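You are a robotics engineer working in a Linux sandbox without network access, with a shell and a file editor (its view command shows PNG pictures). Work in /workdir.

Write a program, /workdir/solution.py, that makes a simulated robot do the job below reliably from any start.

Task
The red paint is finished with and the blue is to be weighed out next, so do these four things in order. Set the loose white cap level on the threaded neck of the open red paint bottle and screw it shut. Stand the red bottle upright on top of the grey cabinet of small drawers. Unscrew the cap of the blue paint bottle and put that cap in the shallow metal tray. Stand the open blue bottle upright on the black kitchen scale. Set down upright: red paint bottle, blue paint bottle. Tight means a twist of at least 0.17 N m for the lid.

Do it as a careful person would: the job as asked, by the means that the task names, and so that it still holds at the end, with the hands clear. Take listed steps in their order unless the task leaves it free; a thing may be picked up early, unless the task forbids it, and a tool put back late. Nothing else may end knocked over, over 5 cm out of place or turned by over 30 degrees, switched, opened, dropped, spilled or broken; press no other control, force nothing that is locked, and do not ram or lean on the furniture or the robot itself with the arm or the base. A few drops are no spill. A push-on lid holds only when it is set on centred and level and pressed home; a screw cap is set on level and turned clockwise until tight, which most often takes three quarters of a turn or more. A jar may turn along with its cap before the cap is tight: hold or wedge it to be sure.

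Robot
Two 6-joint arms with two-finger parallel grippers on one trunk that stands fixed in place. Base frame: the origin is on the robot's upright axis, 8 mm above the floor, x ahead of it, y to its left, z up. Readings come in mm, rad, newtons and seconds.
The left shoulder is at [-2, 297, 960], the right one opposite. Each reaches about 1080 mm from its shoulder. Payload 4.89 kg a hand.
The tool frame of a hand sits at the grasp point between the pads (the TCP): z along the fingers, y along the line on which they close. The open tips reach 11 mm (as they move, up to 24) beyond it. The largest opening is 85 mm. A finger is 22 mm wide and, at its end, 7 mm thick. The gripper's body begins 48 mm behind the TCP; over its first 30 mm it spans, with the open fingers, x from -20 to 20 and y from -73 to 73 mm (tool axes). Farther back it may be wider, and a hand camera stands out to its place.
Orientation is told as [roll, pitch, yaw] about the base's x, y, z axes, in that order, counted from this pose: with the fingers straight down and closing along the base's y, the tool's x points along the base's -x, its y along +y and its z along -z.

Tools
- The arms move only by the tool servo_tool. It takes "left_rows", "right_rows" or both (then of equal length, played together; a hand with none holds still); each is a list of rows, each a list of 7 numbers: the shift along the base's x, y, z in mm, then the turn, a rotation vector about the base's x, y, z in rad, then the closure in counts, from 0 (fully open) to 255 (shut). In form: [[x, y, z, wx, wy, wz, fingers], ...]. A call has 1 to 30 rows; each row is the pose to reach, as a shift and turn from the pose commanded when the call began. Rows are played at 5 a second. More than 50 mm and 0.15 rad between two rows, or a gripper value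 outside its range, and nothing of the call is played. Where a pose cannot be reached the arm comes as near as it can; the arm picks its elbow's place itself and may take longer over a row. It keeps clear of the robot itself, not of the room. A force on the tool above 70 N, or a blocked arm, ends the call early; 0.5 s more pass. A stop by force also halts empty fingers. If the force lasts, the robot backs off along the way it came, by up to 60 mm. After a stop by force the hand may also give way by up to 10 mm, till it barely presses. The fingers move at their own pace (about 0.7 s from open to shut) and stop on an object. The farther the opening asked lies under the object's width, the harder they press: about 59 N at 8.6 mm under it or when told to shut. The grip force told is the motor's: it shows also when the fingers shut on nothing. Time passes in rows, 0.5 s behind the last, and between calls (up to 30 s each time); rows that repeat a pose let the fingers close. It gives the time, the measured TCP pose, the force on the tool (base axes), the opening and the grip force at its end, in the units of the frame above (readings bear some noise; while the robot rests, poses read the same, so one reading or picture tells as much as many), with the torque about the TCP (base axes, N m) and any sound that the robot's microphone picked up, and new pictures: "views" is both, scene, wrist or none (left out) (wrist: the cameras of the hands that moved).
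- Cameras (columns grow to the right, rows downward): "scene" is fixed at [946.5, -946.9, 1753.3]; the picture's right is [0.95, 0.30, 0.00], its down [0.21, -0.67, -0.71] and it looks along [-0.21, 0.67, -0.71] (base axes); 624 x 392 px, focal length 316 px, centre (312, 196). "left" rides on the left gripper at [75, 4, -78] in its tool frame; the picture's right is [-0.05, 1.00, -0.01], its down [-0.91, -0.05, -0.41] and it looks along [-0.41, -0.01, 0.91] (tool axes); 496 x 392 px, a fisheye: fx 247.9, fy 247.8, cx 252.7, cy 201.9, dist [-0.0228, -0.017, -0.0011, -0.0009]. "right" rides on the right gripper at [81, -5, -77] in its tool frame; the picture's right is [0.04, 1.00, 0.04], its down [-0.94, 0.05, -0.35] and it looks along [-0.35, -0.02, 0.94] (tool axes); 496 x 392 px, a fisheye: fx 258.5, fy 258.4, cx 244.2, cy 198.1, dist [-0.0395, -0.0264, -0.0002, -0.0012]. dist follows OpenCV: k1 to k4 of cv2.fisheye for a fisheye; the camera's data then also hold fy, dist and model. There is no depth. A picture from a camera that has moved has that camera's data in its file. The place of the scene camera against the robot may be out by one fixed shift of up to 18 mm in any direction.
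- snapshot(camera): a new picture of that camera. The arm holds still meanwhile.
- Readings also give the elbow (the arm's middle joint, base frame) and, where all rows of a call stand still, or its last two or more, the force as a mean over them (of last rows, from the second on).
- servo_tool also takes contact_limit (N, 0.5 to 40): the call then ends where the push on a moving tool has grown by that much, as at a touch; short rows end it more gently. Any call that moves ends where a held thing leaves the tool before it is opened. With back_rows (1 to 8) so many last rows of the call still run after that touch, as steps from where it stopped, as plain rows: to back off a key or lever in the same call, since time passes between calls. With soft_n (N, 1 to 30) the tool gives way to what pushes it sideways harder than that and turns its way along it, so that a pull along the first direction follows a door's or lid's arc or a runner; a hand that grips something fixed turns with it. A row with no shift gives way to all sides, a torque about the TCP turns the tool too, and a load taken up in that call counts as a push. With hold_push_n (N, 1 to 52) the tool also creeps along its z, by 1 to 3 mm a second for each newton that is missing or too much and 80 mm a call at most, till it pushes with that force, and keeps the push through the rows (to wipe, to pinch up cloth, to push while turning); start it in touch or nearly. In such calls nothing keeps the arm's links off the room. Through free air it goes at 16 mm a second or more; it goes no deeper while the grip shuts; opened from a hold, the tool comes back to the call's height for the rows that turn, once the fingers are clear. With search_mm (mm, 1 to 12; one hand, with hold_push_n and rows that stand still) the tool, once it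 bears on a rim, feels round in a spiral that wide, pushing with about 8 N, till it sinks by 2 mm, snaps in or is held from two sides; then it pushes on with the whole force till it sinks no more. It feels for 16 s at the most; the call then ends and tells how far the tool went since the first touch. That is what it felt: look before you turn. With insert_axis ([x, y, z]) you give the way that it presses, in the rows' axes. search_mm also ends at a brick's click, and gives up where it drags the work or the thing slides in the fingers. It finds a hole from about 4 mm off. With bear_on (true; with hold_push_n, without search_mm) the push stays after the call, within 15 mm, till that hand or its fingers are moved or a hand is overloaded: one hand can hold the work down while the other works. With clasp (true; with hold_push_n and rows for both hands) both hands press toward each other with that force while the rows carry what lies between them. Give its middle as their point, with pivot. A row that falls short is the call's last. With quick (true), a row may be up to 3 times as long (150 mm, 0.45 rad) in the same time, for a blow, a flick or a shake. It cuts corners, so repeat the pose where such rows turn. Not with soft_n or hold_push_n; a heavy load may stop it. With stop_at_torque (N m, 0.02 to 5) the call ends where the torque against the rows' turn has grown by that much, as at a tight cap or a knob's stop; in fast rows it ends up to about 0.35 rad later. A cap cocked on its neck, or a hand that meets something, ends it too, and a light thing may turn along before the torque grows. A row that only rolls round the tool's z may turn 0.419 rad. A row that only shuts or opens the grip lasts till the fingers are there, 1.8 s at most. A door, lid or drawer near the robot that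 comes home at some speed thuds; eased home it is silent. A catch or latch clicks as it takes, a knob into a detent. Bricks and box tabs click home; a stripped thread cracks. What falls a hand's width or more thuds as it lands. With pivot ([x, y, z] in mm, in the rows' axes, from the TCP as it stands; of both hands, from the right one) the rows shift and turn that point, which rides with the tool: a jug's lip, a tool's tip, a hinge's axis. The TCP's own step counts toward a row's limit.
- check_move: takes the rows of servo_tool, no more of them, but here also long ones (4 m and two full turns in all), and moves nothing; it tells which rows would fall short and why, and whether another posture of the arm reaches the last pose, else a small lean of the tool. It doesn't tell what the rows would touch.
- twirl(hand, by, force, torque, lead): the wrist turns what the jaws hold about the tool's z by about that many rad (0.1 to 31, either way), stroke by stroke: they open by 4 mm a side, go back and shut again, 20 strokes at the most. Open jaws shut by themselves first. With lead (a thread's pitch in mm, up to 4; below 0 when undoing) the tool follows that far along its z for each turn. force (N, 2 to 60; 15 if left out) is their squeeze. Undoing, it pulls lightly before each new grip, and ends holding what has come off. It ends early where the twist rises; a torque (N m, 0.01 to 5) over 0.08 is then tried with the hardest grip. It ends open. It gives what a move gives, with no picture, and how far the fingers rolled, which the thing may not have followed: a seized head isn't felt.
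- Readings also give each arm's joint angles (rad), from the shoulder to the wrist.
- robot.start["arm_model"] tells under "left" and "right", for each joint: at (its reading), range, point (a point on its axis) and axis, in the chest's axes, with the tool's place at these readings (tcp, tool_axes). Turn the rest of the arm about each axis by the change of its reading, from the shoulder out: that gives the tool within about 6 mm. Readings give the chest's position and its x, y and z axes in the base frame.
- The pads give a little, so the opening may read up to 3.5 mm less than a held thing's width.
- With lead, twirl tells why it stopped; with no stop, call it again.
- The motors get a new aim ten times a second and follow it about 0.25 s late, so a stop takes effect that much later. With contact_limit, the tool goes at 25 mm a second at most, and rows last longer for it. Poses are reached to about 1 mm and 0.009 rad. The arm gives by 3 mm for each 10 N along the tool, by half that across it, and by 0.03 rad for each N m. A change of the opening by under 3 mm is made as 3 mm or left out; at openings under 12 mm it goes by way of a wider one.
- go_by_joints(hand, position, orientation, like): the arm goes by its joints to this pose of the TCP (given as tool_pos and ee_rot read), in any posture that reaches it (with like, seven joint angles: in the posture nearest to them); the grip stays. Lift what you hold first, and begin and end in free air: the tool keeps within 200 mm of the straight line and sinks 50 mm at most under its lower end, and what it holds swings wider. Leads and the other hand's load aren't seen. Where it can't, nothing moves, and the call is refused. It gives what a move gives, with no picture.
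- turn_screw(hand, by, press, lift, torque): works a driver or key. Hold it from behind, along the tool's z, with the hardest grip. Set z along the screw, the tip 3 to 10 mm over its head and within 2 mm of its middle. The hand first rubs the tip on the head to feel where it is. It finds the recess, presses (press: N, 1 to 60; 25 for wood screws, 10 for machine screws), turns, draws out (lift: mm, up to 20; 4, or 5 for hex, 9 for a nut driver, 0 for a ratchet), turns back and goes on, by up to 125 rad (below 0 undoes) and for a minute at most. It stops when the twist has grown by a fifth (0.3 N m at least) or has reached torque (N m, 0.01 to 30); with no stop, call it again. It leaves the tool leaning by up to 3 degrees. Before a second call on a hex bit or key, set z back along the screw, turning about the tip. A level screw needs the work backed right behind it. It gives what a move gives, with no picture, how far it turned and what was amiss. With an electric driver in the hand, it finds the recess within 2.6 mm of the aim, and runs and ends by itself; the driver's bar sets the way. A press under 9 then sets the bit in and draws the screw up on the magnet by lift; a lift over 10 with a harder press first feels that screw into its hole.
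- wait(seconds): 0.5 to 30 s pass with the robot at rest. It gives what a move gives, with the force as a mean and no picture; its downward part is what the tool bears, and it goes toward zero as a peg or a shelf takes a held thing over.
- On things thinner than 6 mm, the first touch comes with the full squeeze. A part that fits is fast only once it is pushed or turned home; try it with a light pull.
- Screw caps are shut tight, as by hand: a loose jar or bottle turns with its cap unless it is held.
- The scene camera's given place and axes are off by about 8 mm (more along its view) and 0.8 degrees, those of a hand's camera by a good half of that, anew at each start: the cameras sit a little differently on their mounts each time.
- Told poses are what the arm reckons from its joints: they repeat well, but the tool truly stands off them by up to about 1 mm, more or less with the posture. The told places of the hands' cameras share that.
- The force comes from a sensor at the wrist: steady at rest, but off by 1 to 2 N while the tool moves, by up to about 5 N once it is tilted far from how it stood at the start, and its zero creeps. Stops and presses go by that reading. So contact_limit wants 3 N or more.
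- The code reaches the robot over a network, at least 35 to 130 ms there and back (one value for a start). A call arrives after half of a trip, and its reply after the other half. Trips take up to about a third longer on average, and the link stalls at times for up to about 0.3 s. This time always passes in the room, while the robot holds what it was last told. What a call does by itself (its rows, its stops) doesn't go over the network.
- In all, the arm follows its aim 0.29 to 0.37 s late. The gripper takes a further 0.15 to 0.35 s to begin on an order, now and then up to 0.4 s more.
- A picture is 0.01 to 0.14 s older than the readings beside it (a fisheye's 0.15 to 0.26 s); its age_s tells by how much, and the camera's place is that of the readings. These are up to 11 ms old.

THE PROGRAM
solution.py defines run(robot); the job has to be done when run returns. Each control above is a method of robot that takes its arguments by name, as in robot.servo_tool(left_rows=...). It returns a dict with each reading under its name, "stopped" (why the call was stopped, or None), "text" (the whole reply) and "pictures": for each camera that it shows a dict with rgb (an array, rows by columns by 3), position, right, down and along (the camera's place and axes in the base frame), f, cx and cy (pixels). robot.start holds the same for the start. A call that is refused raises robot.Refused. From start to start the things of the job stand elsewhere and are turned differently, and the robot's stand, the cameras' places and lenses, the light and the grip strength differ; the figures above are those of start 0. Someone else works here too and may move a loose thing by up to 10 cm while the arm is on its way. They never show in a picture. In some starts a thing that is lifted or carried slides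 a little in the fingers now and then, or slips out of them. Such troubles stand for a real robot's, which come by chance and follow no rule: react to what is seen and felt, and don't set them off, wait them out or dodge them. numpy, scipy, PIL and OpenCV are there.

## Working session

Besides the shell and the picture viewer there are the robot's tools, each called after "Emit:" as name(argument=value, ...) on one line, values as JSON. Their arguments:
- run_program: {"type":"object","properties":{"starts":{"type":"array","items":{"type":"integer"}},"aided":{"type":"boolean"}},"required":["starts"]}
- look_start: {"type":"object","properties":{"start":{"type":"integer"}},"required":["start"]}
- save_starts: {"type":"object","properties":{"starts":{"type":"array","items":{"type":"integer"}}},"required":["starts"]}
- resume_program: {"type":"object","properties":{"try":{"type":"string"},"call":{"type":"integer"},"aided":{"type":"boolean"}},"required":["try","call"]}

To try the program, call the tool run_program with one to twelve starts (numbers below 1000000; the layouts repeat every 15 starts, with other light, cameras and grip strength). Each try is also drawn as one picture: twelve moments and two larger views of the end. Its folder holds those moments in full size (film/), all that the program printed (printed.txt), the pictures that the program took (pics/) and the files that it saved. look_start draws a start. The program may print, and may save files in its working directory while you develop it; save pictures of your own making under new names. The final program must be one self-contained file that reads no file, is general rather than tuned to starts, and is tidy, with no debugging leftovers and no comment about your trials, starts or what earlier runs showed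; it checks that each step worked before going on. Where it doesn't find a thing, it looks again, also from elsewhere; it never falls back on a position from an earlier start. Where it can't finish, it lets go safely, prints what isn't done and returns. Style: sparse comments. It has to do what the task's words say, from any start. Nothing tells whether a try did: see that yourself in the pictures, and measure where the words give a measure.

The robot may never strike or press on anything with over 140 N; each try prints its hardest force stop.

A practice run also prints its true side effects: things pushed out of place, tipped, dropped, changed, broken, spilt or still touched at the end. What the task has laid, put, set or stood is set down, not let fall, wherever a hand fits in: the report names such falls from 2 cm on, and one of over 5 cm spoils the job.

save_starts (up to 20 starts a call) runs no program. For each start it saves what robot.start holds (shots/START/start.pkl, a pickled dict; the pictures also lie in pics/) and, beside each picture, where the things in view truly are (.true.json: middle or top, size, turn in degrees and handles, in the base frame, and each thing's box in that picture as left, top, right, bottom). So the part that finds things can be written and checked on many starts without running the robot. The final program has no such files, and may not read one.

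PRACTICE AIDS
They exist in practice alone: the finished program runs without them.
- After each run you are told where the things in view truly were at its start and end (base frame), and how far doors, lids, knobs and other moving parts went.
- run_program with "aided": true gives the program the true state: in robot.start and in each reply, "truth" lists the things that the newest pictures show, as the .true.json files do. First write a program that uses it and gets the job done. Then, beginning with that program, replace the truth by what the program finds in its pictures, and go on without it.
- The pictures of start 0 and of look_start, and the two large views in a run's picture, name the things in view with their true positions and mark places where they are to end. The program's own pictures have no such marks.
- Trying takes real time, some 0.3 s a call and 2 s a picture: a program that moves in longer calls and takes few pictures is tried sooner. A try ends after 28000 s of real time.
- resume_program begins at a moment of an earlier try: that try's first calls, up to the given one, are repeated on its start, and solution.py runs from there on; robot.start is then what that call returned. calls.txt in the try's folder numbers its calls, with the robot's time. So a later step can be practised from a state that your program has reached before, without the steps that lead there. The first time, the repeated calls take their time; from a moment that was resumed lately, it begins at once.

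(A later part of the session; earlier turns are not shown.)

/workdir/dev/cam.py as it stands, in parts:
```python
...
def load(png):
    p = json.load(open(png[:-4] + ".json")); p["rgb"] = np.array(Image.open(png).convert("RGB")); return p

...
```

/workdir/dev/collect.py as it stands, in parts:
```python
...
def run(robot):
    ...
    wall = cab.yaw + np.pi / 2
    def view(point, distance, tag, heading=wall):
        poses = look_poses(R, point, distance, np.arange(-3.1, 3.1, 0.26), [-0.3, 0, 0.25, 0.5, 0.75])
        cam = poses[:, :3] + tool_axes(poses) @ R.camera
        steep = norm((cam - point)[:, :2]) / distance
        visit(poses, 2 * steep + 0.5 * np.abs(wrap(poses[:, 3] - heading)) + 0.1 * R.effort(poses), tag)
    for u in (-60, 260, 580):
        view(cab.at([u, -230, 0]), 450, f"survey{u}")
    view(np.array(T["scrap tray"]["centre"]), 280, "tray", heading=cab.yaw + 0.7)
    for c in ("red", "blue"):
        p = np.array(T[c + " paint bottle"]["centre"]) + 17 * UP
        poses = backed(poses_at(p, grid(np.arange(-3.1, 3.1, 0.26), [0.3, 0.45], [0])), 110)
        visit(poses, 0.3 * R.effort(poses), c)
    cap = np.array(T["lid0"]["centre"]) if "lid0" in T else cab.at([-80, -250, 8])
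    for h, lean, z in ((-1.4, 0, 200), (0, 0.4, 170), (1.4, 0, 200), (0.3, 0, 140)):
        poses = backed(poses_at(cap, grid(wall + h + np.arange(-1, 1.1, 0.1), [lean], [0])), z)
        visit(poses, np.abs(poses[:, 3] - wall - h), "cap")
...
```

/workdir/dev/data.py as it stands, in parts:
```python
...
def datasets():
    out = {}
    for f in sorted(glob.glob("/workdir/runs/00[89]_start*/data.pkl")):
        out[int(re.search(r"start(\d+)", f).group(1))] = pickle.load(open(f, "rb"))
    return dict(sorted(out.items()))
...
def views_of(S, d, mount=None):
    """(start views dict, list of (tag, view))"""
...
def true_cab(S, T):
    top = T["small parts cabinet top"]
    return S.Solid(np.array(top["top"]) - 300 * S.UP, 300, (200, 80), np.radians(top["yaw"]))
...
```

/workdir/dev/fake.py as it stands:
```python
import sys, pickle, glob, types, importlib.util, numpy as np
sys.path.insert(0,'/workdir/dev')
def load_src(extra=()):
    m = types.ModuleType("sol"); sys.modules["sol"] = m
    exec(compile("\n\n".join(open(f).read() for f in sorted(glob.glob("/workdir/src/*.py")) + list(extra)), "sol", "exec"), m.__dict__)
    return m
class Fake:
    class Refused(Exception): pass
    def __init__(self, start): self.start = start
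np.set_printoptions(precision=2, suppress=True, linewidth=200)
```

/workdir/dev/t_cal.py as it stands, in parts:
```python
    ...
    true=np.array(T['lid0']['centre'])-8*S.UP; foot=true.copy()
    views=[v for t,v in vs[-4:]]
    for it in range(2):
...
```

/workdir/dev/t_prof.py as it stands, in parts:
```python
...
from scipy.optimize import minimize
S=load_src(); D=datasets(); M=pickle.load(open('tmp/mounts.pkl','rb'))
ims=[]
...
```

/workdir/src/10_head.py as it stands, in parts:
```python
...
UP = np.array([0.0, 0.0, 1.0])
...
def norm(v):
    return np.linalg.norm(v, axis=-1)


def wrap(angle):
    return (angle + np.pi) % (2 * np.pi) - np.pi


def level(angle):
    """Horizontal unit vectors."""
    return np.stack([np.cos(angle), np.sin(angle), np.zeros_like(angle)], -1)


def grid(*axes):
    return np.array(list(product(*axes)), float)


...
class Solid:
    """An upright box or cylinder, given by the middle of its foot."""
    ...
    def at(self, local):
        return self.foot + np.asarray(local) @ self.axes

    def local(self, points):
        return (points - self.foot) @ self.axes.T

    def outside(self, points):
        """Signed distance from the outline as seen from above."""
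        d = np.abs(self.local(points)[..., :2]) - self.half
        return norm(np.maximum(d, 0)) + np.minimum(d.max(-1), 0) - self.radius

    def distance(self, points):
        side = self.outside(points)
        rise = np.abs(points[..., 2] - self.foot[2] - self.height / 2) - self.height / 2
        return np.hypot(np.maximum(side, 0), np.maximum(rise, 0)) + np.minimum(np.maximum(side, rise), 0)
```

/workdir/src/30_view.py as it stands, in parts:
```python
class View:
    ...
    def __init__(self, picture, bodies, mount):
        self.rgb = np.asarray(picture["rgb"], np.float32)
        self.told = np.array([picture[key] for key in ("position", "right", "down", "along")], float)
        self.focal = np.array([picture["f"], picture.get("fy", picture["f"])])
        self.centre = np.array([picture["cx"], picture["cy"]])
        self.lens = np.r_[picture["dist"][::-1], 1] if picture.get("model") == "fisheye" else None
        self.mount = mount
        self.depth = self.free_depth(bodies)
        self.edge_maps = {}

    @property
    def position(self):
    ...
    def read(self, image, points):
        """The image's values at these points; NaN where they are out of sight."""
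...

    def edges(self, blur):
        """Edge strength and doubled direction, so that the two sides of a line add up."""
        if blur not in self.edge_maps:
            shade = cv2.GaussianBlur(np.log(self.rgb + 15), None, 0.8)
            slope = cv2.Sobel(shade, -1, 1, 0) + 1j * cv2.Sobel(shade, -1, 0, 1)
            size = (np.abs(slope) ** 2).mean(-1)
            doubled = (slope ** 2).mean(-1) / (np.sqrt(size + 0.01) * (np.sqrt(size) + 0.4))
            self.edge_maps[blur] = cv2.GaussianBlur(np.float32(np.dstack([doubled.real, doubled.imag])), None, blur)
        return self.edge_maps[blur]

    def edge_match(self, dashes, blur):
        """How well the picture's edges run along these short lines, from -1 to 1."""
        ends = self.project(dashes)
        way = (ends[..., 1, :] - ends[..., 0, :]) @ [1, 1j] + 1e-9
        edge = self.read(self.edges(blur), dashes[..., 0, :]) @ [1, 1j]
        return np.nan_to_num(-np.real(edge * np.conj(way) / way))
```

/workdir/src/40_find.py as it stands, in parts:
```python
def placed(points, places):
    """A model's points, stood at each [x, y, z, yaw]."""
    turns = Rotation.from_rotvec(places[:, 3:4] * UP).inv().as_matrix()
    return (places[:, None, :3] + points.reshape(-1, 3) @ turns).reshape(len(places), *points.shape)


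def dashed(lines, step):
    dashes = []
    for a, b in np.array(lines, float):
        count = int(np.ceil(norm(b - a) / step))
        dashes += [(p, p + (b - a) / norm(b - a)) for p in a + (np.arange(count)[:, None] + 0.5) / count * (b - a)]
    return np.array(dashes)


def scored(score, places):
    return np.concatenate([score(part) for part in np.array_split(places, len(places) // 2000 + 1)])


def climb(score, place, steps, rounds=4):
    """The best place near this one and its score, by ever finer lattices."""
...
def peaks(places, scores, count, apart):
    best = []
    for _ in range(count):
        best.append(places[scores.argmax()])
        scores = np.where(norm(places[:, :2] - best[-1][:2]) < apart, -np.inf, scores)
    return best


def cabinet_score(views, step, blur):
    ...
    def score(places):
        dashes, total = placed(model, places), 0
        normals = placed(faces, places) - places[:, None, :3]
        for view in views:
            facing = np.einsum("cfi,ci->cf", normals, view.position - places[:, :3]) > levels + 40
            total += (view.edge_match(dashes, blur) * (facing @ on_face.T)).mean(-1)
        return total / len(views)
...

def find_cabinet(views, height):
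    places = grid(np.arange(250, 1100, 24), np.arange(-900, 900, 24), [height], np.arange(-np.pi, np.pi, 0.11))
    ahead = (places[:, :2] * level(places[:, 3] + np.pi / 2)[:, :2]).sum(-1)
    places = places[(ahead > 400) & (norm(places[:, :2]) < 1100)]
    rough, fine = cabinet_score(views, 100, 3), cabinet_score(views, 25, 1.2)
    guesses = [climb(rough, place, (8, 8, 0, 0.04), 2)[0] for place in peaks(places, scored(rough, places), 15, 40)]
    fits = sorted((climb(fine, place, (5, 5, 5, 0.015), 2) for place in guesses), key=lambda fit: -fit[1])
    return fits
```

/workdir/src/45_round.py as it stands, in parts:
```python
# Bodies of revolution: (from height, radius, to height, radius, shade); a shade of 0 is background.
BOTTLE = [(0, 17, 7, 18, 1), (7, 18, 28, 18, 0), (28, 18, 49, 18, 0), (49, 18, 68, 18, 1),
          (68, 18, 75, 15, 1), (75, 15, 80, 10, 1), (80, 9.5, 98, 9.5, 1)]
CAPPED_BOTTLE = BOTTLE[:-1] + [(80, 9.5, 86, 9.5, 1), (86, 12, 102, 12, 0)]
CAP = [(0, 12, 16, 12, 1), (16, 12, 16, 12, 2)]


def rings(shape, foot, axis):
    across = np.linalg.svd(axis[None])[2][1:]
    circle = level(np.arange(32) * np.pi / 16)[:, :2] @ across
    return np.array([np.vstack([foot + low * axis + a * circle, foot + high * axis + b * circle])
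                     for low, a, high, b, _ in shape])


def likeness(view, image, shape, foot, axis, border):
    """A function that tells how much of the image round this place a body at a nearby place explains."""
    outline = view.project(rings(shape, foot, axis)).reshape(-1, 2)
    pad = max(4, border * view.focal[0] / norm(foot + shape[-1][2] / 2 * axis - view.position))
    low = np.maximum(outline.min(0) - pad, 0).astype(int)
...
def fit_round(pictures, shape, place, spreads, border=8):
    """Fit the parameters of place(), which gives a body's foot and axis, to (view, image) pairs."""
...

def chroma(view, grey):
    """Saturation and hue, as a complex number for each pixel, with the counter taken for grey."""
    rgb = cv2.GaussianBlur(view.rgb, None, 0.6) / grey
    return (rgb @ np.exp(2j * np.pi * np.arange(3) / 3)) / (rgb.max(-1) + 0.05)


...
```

View /workdir/tmp/m.png

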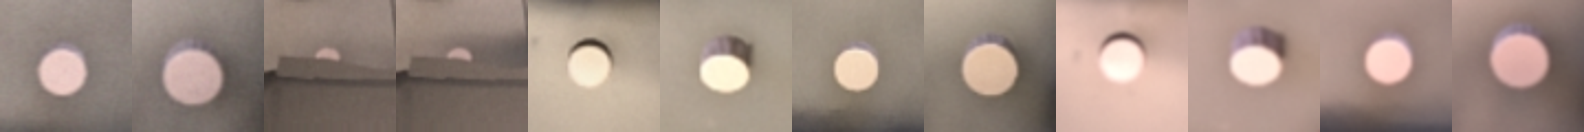

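```bash
cd /workdir && python3 - <<'EOF'
s=open('src/45_round.py').read()
old=s[s.index("BOTTLE = ["):s.index("CAP = [")]
new='''BOTTLE = [(0, 16.5, 6.5, 17.3, 1), (6.5, 17.3, 30, 17.3, 0), (30, 17.3, 53, 17.3, 0), (53, 17.3, 71, 17.3, 1),
          (71, 17.3, 82, 8.7, 1), (82, 8.7, 98, 8.7, 1)]
CAPPED_BOTTLE = BOTTLE[:-1] + [(83, 12, 102, 12, 0)]
'''
open('src/45_round.py','w').write(s.replace(old,new))
EOF
sed -i 's/views=\[v for t,v in vs\[-4:\]\]/views=[v for t,v in vs if t=="cap"]/' dev/t_cal.py && python3 dev/t_cal.py
```

```text
0 [ 1.42 -0.49 -0.27] [ 0.46 -1.46 -0.37] [-0.13 -0.04 -0.  ] rms 0.11 minq 0.86 [ 0.59 -1.5 ] 0.86 [ 1.02 -2.1 ] 0.94
1 [ 0.89 -0.98 -0.64] [0.34 3.32 0.5 ] [ 0.23 -0.15 -0.07] rms 0.24 minq 0.87 [-0.55 -0.63] 0.84 [-0.22 -0.79] 0.93
2 [ 0.17 -0.45 -1.19] [ 0.68 -1.68 -0.64] [-0.19 -0.14 -0.07] rms 0.17 minq 0.93 [-0.63  0.02] 0.79 [-0.28 -1.12] 0.93
3 [-0.25  0.08 -0.77] [-1.71  2.99  0.05] [ 0.06  0.01 -0.04] rms 0.16 minq 0.88 [-0.15  0.47] 0.77 [ 0.09 -0.33] 0.87
4 [-1.05  0.   -0.42] [ 0.12 -0.02  0.44] [ 0.1  -0.18 -0.1 ] rms 0.24 minq 0.85 [1.16 0.69] 0.85 [1.15 0.22] 0.89
5 [-0.85 -0.02  0.06] [0.32 0.81 0.33] [0.11 0.01 0.01] rms 0.15 minq 0.84 [ 0.91 -0.1 ] 0.90 [0.11 0.34] 0.94
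6 [ 1.45  0.05 -0.47] [-2.87  2.19 -0.64] [-0.09  0.21  0.05] rms 0.23 minq 0.88 [ 0.61 -1.39] 0.83 [ 0.5  -1.67] 0.94
7 [-0.51 -0.23 -1.29] [-0.67  2.95  0.35] [0.19 0.09 0.02] rms 0.22 minq 0.84 [-0.87  0.44] 0.81 [-1.24  0.12] 0.90
8 [-0.15  0.66 -0.37] [-1.56 -0.09 -0.11] [-0.04  0.09  0.  ] rms 0.09 minq 0.87 [0.61 0.1 ] 0.79 [ 1.15 -0.21] 0.92
9 [0.31 0.14 0.24] [ 4.48 -1.15  0.17] [-0.07 -0.13  0.01] rms 0.20 minq 0.82 [ 0.53 -0.16] 0.89 [ 0.66 -0.12] 0.95
10 [ 0.85  1.52 -1.97] [-0.21  0.55  0.38] [0.07 0.15 0.07] rms 0.13 minq 0.95 [0.73 1.7 ] 0.88 [-0.56  1.25] 0.89
11 [ 0.3  -0.18 -0.54] [-1.29 -0.24  0.06] [0.03 0.13 0.04] rms 0.10 minq 0.81 [-0.54 -0.65] 0.89 [-0.04 -1.57] 0.93
13 [ 1.25  0.73 -1.39] [-2.74  0.43  0.69] [ 0.13  0.12 -0.02] rms 0.17 minq 0.95 [ 1.06 -0.41] 0.89 [0.56 0.35] 0.95
14 [0.61 0.29 0.56] [-0.58  4.06  1.7 ] [ 0.4  -0.09 -0.09] rms 0.13 minq 0.84 [ 0.93 -0.26] 0.83 [ 2.02 -1.22] 0.93
[0.27 0.26 1.09 1.07 1.18 2.39 0.   0.   0.  ]
```

```bash
cd /workdir && python3 - <<'EOF'
s=open('src/40_find.py').read()
s=s[:s.index("def find_cabinet")]
s+='''def find_cabinet(views, height):
    """The cabinet's place, anywhere in reach with its drawers toward the robot, and its score."""
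    places = grid(np.arange(250, 1100, 24), np.arange(-900, 900, 24), [height], np.arange(-np.pi, np.pi, 0.11))
    ahead = (places[:, :2] * level(places[:, 3] + np.pi / 2)[:, :2]).sum(-1)
    places = places[(ahead > 400) & (norm(places[:, :2]) < 1100)]
    rough, fine = cabinet_score(views, 100, 3), cabinet_score(views, 25, 1.2)
    guesses = [climb(rough, place, (8, 8, 0, 0.04), 2)[0] for place in peaks(places, scored(rough, places), 15, 40)]
    return max((climb(fine, place, (5, 5, 5, 0.015), 2) for place in guesses), key=lambda fit: fit[1])


def outline_score(views, lines, blur):
    """Scores places by how well every one of the lines shows there."""
    model = np.array([dashed([line], norm(np.subtract(*line)) / 7.5) for line in lines])

    def score(places):
        dashes = placed(model, places)
        seen = seen_mean([view.edge_match(dashes, blur) for view in views]).mean(-1)
        return np.sqrt(np.maximum(seen, 0)).mean(-1) ** 2
    return score


def find_counter(views, cabinet):
    """The middle of the counter's top; the cabinet stands at its back."""
    w, d = COUNTER
    lines = [[(u, -d, 0), (u, 0, 0)] for u in (-w, w)]
    lines += [[(0, v, 0), (u, v, 0)] for u in (-w, w) for v in (-d, 21 - d)]
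    middles = cabinet.at(grid(np.arange(-320, 321, 5), np.arange(-150, -60, 5), [0]))
    places = np.c_[middles, np.full(len(middles), cabinet.yaw)]
    guess = places[scored(outline_score(views, lines, 2), places).argmax()]
    return climb(outline_score(views, lines, 1), guess, (3, 3, 0, 0.005), 2)[0]


def find_rectangle(views, feet, half, height):
    """The best place, with its score, for a flat thing with rounded corners."""
    w, d = half
    lines = [[(u, 8 - d, height), (u, d - 8, height)] for u in (-w, w)]
    lines += [[(8 - w, v, height), (w - 8, v, height)] for v in (-d, d)]
    yaws = np.arange(0, np.pi, 0.2)
    places = np.c_[np.repeat(feet, len(yaws), 0), np.tile(yaws, len(feet))]
    rough, fine = outline_score(views, lines, 3), outline_score(views, lines, 1.2)
    guesses = peaks(places, scored(rough, places), 6, 15)
    return max((climb(fine, place, (4, 4, 0, 0.06), 3) for place in guesses), key=lambda fit: fit[1])


def find_scale(views, feet):
    """The scale, turned so that its display is at -y, or None."""
    place, score = find_rectangle(views, feet, SCALE, SCALE_HEIGHT)
    scale = Solid(place[:3], SCALE_HEIGHT, SCALE, place[3])
    patch = grid(np.arange(-24, 25, 6), [-6, 0, 6], [SCALE_HEIGHT])
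    near, far, pan, beside = (seen_mean([np.median(view.read(view.shade, scale.at(patch + offset)).mean(-1)) for view in views])
                              for offset in ([0, -86, 0], [0, 86, 0], [0, 0, 0], [0, 128, -SCALE_HEIGHT]))
    print("scale", round(score, 2), np.round([near, far, pan, beside], 2))
    return replace(scale, yaw=scale.yaw + np.pi * (far > near)) if score > 0.2 and abs(near - far) > 0.3 else None


def find_tray(views, feet):
    place, score = find_rectangle(views, feet, TRAY, TRAY_HEIGHT)
    print("tray", round(score, 2))
    return Solid(place[:3], TRAY_HEIGHT, TRAY, place[3]) if score > 0.15 else None
'''
s=s.replace("total += (view.edge_match(dashes, blur) *","total += (np.nan_to_num(view.edge_match(dashes, blur)) *")
s=s.replace("def scored(",'''def seen_mean(values):
    """The mean over the views that see something; 0 where none does."""
    values = np.array(values)
    return np.nansum(values, 0) / np.maximum(np.isfinite(values).sum(0), 1)


def scored(''')
s='''COUNTER = (498, 210)
SCALE, SCALE_HEIGHT = (85, 110), 18
TRAY, TRAY_HEIGHT = (58, 41), 22


'''+s
open('src/40_find.py','w').write(s)
s=open('src/30_view.py').read()
s=s.replace("return np.nan_to_num(-np.real(edge * np.conj(way) / way))","return -np.real(edge * np.conj(way) / way)")
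s=s.replace("shade = cv2.GaussianBlur(np.log(self.rgb + 15), None, 0.8)","shade = cv2.GaussianBlur(self.shade, None, 0.8)")
s=s.replace("        self.told = ","        self.shade = np.log(self.rgb + 15)\n        self.told = ")
open('src/30_view.py','w').write(s)
EOF
cat > dev/t_rect.py <<'EOF'
import sys; sys.path.insert(0,'dev')
from data import *
import time
S=load_src(); D=datasets(); M=pickle.load(open('tmp/mounts.pkl','rb'))
for s,d in D.items():
    first,vs=views_of(S,d); T=d['truth']; cab=true_cab(S,T)
    views=[v for t,v in vs[:3]]
    t=time.time()
    off=S.replace(cab,foot=cab.foot+[5,-5,-6],yaw=cab.yaw+0.015)
    c0=S.find_counter(list(first.values()),off); c=S.find_counter(views,off)
    feet=cab.at(S.grid(np.arange(-230,740,10),np.arange(-310,70,10),[-4]))
    feet=feet[cab.outside(feet)>30]
    sc=S.find_scale(views,feet); k=T['kitchen scale']
    tr=S.find_tray(views,feet[sc.outside(feet)>30]); k2=T['scrap tray']
    print(s,cab.local(c0[:3])[:2],cab.local(c[:3])[:2],np.degrees(c[3]-cab.yaw).round(1),'|',(sc.foot-k['centre'])[:2],np.degrees(S.wrap(sc.yaw-np.radians(k['yaw']))).round(1),'|',(tr.foot-k2['centre'])[:2],np.degrees(S.wrap(2*(tr.yaw-np.radians(k2['yaw'])))/2).round(1),round(time.time()-t,1))
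EOF
python3 dev/t_rect.py | paste - - -
```

```text
scale 0.62 [5.15 4.39 4.14 5.08]	tray 0.55	0 [ 228.85 -116.69] [ 246.49 -118.13] 0.0 | [4.42 0.02] -0.2 | [ 4.55 -0.83] 0.2 3.6
scale 0.62 [4.89 4.09 3.9  4.92]	tray 0.44	1 [ 247.19 -125.58] [ 255.11 -123.27] 0.4 | [ 1.47 -5.13] 0.1 | [-3.49 -5.18] -2.4 3.1
scale 0.65 [4.11 5.2  4.   4.88]	tray 0.51	2 [ 258.72 -134.81] [ 255.25 -117.03] 0.6 | [ 4.41 -3.56] -0.4 | [ 6.01 -2.25] 0.6 3.3
scale 0.53 [5.24 4.35 4.25 5.02]	tray 0.4	3 [ 254.03 -129.07] [ 247.12 -122.34] 0.0 | [-2.09 -0.23] -0.6 | [-8.85  4.68] -0.4 3.4
scale 0.61 [5.26 4.27 4.21 4.64]	tray 0.58	4 [ 253.   -126.84] [ 249.26 -125.  ] 0.0 | [ 1.48 -2.31] 0.1 | [ 1.48 -2.09] 1.7 3.5
scale 0.68 [5.2  4.31 4.82 5.03]	tray 0.53	5 [ 236.28 -123.43] [ 249.99 -124.67] 0.0 | [-0.76  0.27] -0.4 | [-0.8  -0.56] 0.9 3.3
scale 0.62 [5.29 4.47 4.2  5.02]	tray 0.54	6 [ 227.05 -115.88] [ 245.   -120.54] 0.4 | [-0.56  2.24] 0.7 | [-10.43  -2.76] -0.5 3.0
scale 0.64 [5.27 4.26 4.09 5.07]	tray 0.42	7 [ 246.94 -126.06] [ 248.67 -126.61] 0.0 | [-5.37 -0.43] -0.1 | [-3.84  4.07] 1.1 3.3
scale 0.64 [5.32 4.55 4.24 5.05]	tray 0.45	8 [ 245.05 -121.67] [ 247.16 -121.44] 0.1 | [-1.12  1.01] 0.7 | [-1.56  1.59] -0.5 3.4
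scale 0.69 [5.27 4.46 4.24 4.99]	tray 0.49	9 [ 246.92 -117.75] [ 249.02 -123.13] 0.0 | [ 4.05 -3.93] -0.0 | [-5.85 -7.85] -1.1 3.2
scale 0.66 [5.23 4.27 4.02 4.81]	tray 0.51	10 [ 247.26 -121.75] [ 247.26 -121.75] 0.6 | [-1.33  3.15] -0.4 | [-0.69  3.39] 1.3 3.3
scale 0.59 [5.29 4.61 4.25 5.06]	tray 0.5	11 [ 249.41 -123.77] [ 248.13 -120.67] 0.0 | [-1.93  1.14] 0.2 | [-4.73 -1.42] 0.4 3.0
scale 0.67 [4.16 5.22 4.12 5.1 ]	tray 0.56	13 [ 245.42 -124.39] [ 248.5  -123.38] 0.6 | [-2.  2.] -0.1 | [-1.  1.] 1.4 3.5
scale 0.62 [5.32 4.2  4.17 4.71]	tray 0.5	14 [ 248.47 -132.39] [ 251.14 -130.42] 0.3 | [-5.23 -7.39] 0.1 | [-8.7  -9.38] 0.3 3.3
```

```bash
cd /workdir && python3 - <<'EOF'
s=open('src/45_round.py').read()
s=s[:s.index("def chroma")]
s+='''def shows(view, points, solids):
    """True if the view sees all the points, past the robot and the solids."""
    points = np.atleast_2d(points)
    way = view.position - points
    sight = points + np.arange(10, 420, 10)[:, None, None] * way / np.maximum(norm(way), 420)[:, None]
    return np.isfinite(view.read(view.shade, points)).all() and all(solid.distance(sight).min() > 0 for solid in solids)


def paint_map(view, colour):
    own = view.chroma @ [1, 1j] / colour
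    return np.float32(np.clip(own.real - 1.5 * np.abs(own.imag), 0.25, 0.8))


def stood(foot):
    return lambda shift: (foot + [*shift, 0], UP)


def find_bottles(views, feet, solids):
    """The paint bottles that stand on these feet, the clearest first."""
    core = grid([-5, 5], [-5, 5], [54, 62, 68])
    ring = 32 * level(np.arange(8) * np.pi / 4) + 62 * UP

    def colour(view, feet):
        return view.read(view.chroma, feet[..., None, :] + core).mean(-2) @ [1, 1j]

    def contrast(view):
        inner = colour(view, feet)
        outer = seen_mean(view.read(view.chroma, feet + ring[:, None])) @ [1, 1j]
        return np.abs(inner) - np.maximum(0, np.real(outer * np.exp(-1j * np.angle(inner))))

    bottles = []
    for foot in peaks(feet, seen_mean([contrast(view) for view in views]), 10, 30):
        clear = [view for view in views if shows(view, foot + core, solids)]
        clear = sorted(clear, key=lambda view: norm(view.position - foot))[:2]
        colours = [colour(view, foot) for view in clear]
        if not clear or min(np.abs(colours)) < 0.12:
            continue
        pictures = [(view, paint_map(view, own)) for view, own in zip(clear, colours)]
        fits = [fit_round(pictures, shape, stood(foot), (8, 8)) for shape in (BOTTLE, CAPPED_BOTTLE)]
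        capped = fits[1][2] > fits[0][2]
        foot, _, quality = fits[int(capped)]
        if quality > 0.25 and all(norm(foot - other.foot) > 25 for other in bottles):
            bottles.append(Bottle(foot, 102, radius=18, colour=np.mean(colours), capped=capped, quality=quality))
            bottles[-1].diff = fits[0][2] - fits[1][2]
    return sorted(bottles, key=lambda bottle: -bottle.quality)


def find_cap(views, feet, solids):
    """The loose cap, or None."""
    angles = np.arange(12) * np.pi / 6
    rim = 12 * level(angles) + CAP_HEIGHT * UP
    model = np.stack([rim, rim + level(angles + np.pi / 2)], 1)

    def score(feet):
        return seen_mean([view.edge_match(feet[:, None, None] + model, 1.2).mean(-1) for view in views])

    fits = []
    for foot in peaks(feet, scored(score, feet), 8, 15):
        clear = [view for view in views if shows(view, foot + rim, solids)]
        if clear:
            view = min(clear, key=lambda view: norm(view.position - foot))
            fits.append(fit_round([(view, view.shade)], CAP, stood(foot), (8, 8), 5))
    fits.sort(key=lambda f: -f[2])
    print("cap", np.round([f[2] for f in fits], 2))
    foot, _, quality = max(fits, key=lambda fit: fit[2], default=(None, None, 0))
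    return Solid(foot, CAP_HEIGHT, radius=12, margin=3) if quality > 0.6 else None
'''
s=s.replace("CAP = [(0, 12, 16, 12, 1), (16, 12, 16, 12, 2)]\n",'''CAP = [(0, 12, 16, 12, 1), (16, 12, 16, 12, 2)]
CAP_HEIGHT = 16


@dataclass
class Bottle(Solid):
    colour: complex = 0
    capped: bool = True
    quality: float = 0.0

    @property
    def hue(self):
        return np.degrees(np.angle(self.colour))
''')
open('src/45_round.py','w').write(s)
s=open('src/30_view.py').read()
s=s.replace("    def edges(self, blur):",'''    def balance(self, points):
        """Work out each pixel's saturation and hue, taking these points for grey."""
        grey = self.read(self.rgb, points)
        grey = grey[np.isfinite(grey[:, 0])]
        rgb = cv2.GaussianBlur(self.rgb, None, 0.6) / (np.median(grey, 0) + 1 if len(grey) > 10 else [145, 130, 120])
        self.chroma = np.float32(rgb @ level(np.arange(3) * 2 * np.pi / 3)[:, :2] / (rgb.max(-1, keepdims=True) + 0.05))

    def edges(self, blur):''')
s=s.replace("        self.edge_maps = {}\n","        self.edge_maps = {}\n        self.chroma = None\n")
open('src/30_view.py','w').write(s)
EOF
cat > dev/t_bot.py <<'EOF'
import sys; sys.path.insert(0,'dev')
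from data import *
import time
S=load_src(); D=datasets(); M=pickle.load(open('tmp/mounts.pkl','rb'))
for s,d in D.items():
    first,vs=views_of(S,d); T=d['truth']; cab=true_cab(S,T)
    views=[v for t,v in vs[:3]]
    for t,v in vs: v.balance(cab.at(S.grid(np.arange(-230,730,15),np.arange(-300,-100,15),[0])))
    t=time.time()
    feet=cab.at(S.grid(np.arange(-230,740,4),np.arange(-320,75,4),[-4]))
    feet=feet[cab.outside(feet)>12]
    B=S.find_bottles(views,feet,[cab])
    row=[]
    for b in B:
        n=min((k for k in T if 'bottle' in k),key=lambda k:S.norm((b.foot-T[k]['centre'])[:2])); e=S.norm((b.foot-T[n]['centre'])[:2])
        row.append('%s e%.0f h%.0f s%.2f q%.2f d%+.2f'%(n[:3] if e<30 else '?%s'%cab.local(b.foot)[:2].astype(int),e,b.hue,abs(b.colour),b.quality,b.diff))
    print(s,' | '.join(row))
    k=T['kitchen scale']; sc=S.Solid(np.array(k['centre'])-9*S.UP,18,S.SCALE,np.radians(k['yaw']))
    k=T['scrap tray']; tr=S.Solid(np.array(k['centre'])-11*S.UP,22,S.TRAY,np.radians(k['yaw']))
    for o in [sc,tr]+B: feet=feet[o.outside(feet)>8]
    c=S.find_cap(views,feet,[cab]+[S.replace(b,radius=22) for b in B])
    print('    ',c and (c.foot-T['lid0']['centre'])[:2],round(time.time()-t,1))
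EOF
python3 dev/t_bot.py | paste - - -
```

```text
0 ora e8 h9 s0.57 q0.95 d-0.33 | san e7 h31 s0.24 q0.95 d-0.35 | ?[359  43] e66 h-97 s0.38 q0.91 d-0.36 | gre e11 h104 s0.44 q0.87 d-0.32 | red e5 h-13 s0.54 q0.84 d+0.40 | blu e4 h-138 s0.39 q0.83 d-0.32 | ?[ 310 -325] e305 h36 s0.27 q0.29 d-0.08 | ?[ 114 -324] e136 h42 s0.05 q0.28 d+0.02	cap [0.92 0.54 0.53 0.47 0.31 0.24]	     [4.2 1.2] 1.4
1 red e5 h6 s0.69 q0.89 d+0.43 | ora e5 h26 s0.78 q0.89 d-0.26 | blu e5 h-130 s0.60 q0.89 d-0.32 | san e5 h46 s0.38 q0.86 d-0.24 | vio e5 h-89 s0.42 q0.83 d-0.30 | gre e5 h110 s0.45 q0.76 d-0.13 | ?[-237 -157] e223 h27 s0.23 q0.44 d+0.19 | ?[-239 -184] e223 h24 s0.30 q0.40 d-0.02	cap [0.87 0.57 0.43 0.13]	     [-0.13 -6.06] 1.7
2 blu e4 h-133 s0.48 q0.93 d-0.36 | red e5 h-1 s0.49 q0.87 d+0.43 | ?[324  61] e74 h-99 s0.37 q0.87 d-0.33 | gre e6 h116 s0.37 q0.86 d-0.33 | ora e5 h18 s0.55 q0.79 d-0.21 | ?[ 631 -322] e387 h34 s0.41 q0.32 d+0.12 | ?[ 525 -324] e391 h33 s0.42 q0.29 d+0.08	cap [0.95 0.49 0.4  0.37 0.12]	     [ 3.95 -3.48] 1.7
3 ora e6 h25 s0.74 q0.90 d-0.29 | san e4 h44 s0.36 q0.88 d-0.25 | red e3 h9 s0.61 q0.83 d+0.35 | gre e8 h109 s0.43 q0.79 d-0.28 | ?[379  22] e81 h-83 s0.37 q0.78 d-0.29 | blu e2 h-128 s0.37 q0.78 d-0.40 | ?[-243 -235] e287 h39 s0.24 q0.33 d-0.14	cap [0.97 0.48]	     [-1.35  0.82] 1.5
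4 ora e5 h27 s0.74 q0.93 d-0.29 | san e5 h44 s0.31 q0.91 d-0.25 | ?[362  33] e66 h-86 s0.38 q0.88 d-0.32 | gre e6 h117 s0.41 q0.83 d-0.27 | red e2 h11 s0.62 q0.83 d+0.40 | blu e4 h-128 s0.41 q0.78 d-0.30	cap [0.94 0.68 0.56 0.51 0.4  0.32]	     [ 0.07 -2.64] 1.2
5 ora e2 h13 s0.55 q0.90 d-0.33 | red e1 h-8 s0.53 q0.89 d+0.46 | gre e3 h105 s0.39 q0.84 d-0.32 | san e2 h38 s0.24 q0.81 d-0.34 | vio e1 h-95 s0.35 q0.81 d-0.32 | blu e2 h-137 s0.40 q0.80 d-0.29 | ?[ 746 -228] e246 h22 s0.30 q0.42 d+0.02 | ?[-106 -325] e289 h-152 s0.25 q0.42 d+0.12	cap [0.97 0.61 0.56 0.48 0.38 0.37 0.35]	     [-3.09 -0.99] 1.7
6 ora e4 h10 s0.55 q0.91 d-0.29 | red e2 h-9 s0.51 q0.90 d+0.46 | ?[500  35] e86 h31 s0.22 q0.87 d-0.30 | blu e2 h-134 s0.33 q0.85 d-0.28 | ?[427  40] e159 h-97 s0.37 q0.85 d-0.28 | gre e4 h106 s0.37 q0.79 d-0.27	cap [0.98 0.56 0.55 0.44 0.41 0.4  0.35 0.27]	     [-0.98  2.89] 1.4
7 ora e7 h13 s0.62 q0.93 d-0.34 | san e5 h35 s0.29 q0.92 d-0.42 | blu e5 h-134 s0.45 q0.91 d-0.41 | red e5 h-8 s0.60 q0.91 d+0.42 | ?[312  50] e79 h-99 s0.43 q0.88 d-0.36 | gre e6 h105 s0.46 q0.79 d-0.33 | ?[ 744 -254] e352 h29 s0.20 q0.45 d+0.06	cap [0.98 0.96 0.43 0.41 0.37]	     [-4.25  0.62] 1.4
8 ora e3 h12 s0.53 q0.95 d-0.33 | san e4 h31 s0.21 q0.93 d-0.34 | ?[364  18] e77 h-96 s0.33 q0.91 d-0.38 | blu e2 h-134 s0.39 q0.87 d-0.29 | gre e3 h108 s0.35 q0.82 d-0.30 | red e2 h-6 s0.48 q0.80 d+0.34 | ?[ 708 -152] e190 h12 s0.32 q0.63 d+0.19	cap [0.97 0.69 0.58 0.4 ]	     [-1.67  1.6 ] 1.2
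9 ora e10 h25 s0.72 q0.94 d-0.27 | san e10 h44 s0.31 q0.92 d-0.25 | vio e9 h-88 s0.41 q0.87 d-0.31 | red e4 h8 s0.67 q0.84 d+0.30 | gre e12 h116 s0.43 q0.84 d-0.27 | blu e6 h-128 s0.44 q0.84 d-0.35	cap [0.94 0.64 0.57 0.55 0.52 0.49]	     [ 4.04 -2.72] 1.5
10 ora e4 h17 s0.70 q0.91 d-0.29 | gre e3 h106 s0.50 q0.88 d-0.35 | san e5 h37 s0.34 q0.87 d-0.29 | red e6 h-2 s0.68 q0.87 d+0.36 | blu e4 h-132 s0.43 q0.86 d-0.40 | ?[270  30] e70 h-94 s0.43 q0.85 d-0.32 | ?[ 748 -256] e346 h22 s0.21 q0.47 d-0.02	cap [0.98 0.42 0.38 0.33 0.3 ]	     [-2.07  2.73] 1.3
11 red e3 h6 s0.61 q0.91 d+0.43 | ora e0 h22 s0.69 q0.91 d-0.27 | san e2 h42 s0.35 q0.88 d-0.26 | blu e1 h-130 s0.35 q0.85 d-0.45 | ?[418  33] e88 h-86 s0.38 q0.82 d-0.31 | ?[699  25] e122 h106 s0.45 q0.75 d-0.25	cap [0.96 0.51 0.44 0.41 0.38]	     [-1.38  2.79] 1.2
13 ?[265  22] e84 h-93 s0.38 q0.95 d-0.43 | ora e3 h18 s0.61 q0.91 d-0.33 | san e4 h38 s0.28 q0.90 d-0.33 | red e3 h1 s0.58 q0.88 d+0.41 | gre e2 h110 s0.40 q0.87 d-0.36 | blu e5 h-133 s0.44 q0.86 d-0.41 | ?[ 746 -248] e343 h36 s0.41 q0.48 d+0.05	cap [0.98 0.53 0.53 0.46 0.41 0.35 0.32]	     [-2.17  3.24] 1.4
14 ora e9 h26 s0.63 q0.96 d-0.33 | san e7 h45 s0.26 q0.95 d-0.31 | ?[326  58] e76 h-88 s0.34 q0.91 d-0.34 | blu e7 h-129 s0.39 q0.82 d-0.32 | gre e11 h120 s0.36 q0.82 d-0.28 | red e7 h10 s0.53 q0.75 d+0.42 | ?[-242 -186] e337 h12 s0.23 q0.35 d-0.03	cap [0.97 0.61 0.58 0.49 0.47 0.41 0.32]	     [-6.48 -5.14] 1.5
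```

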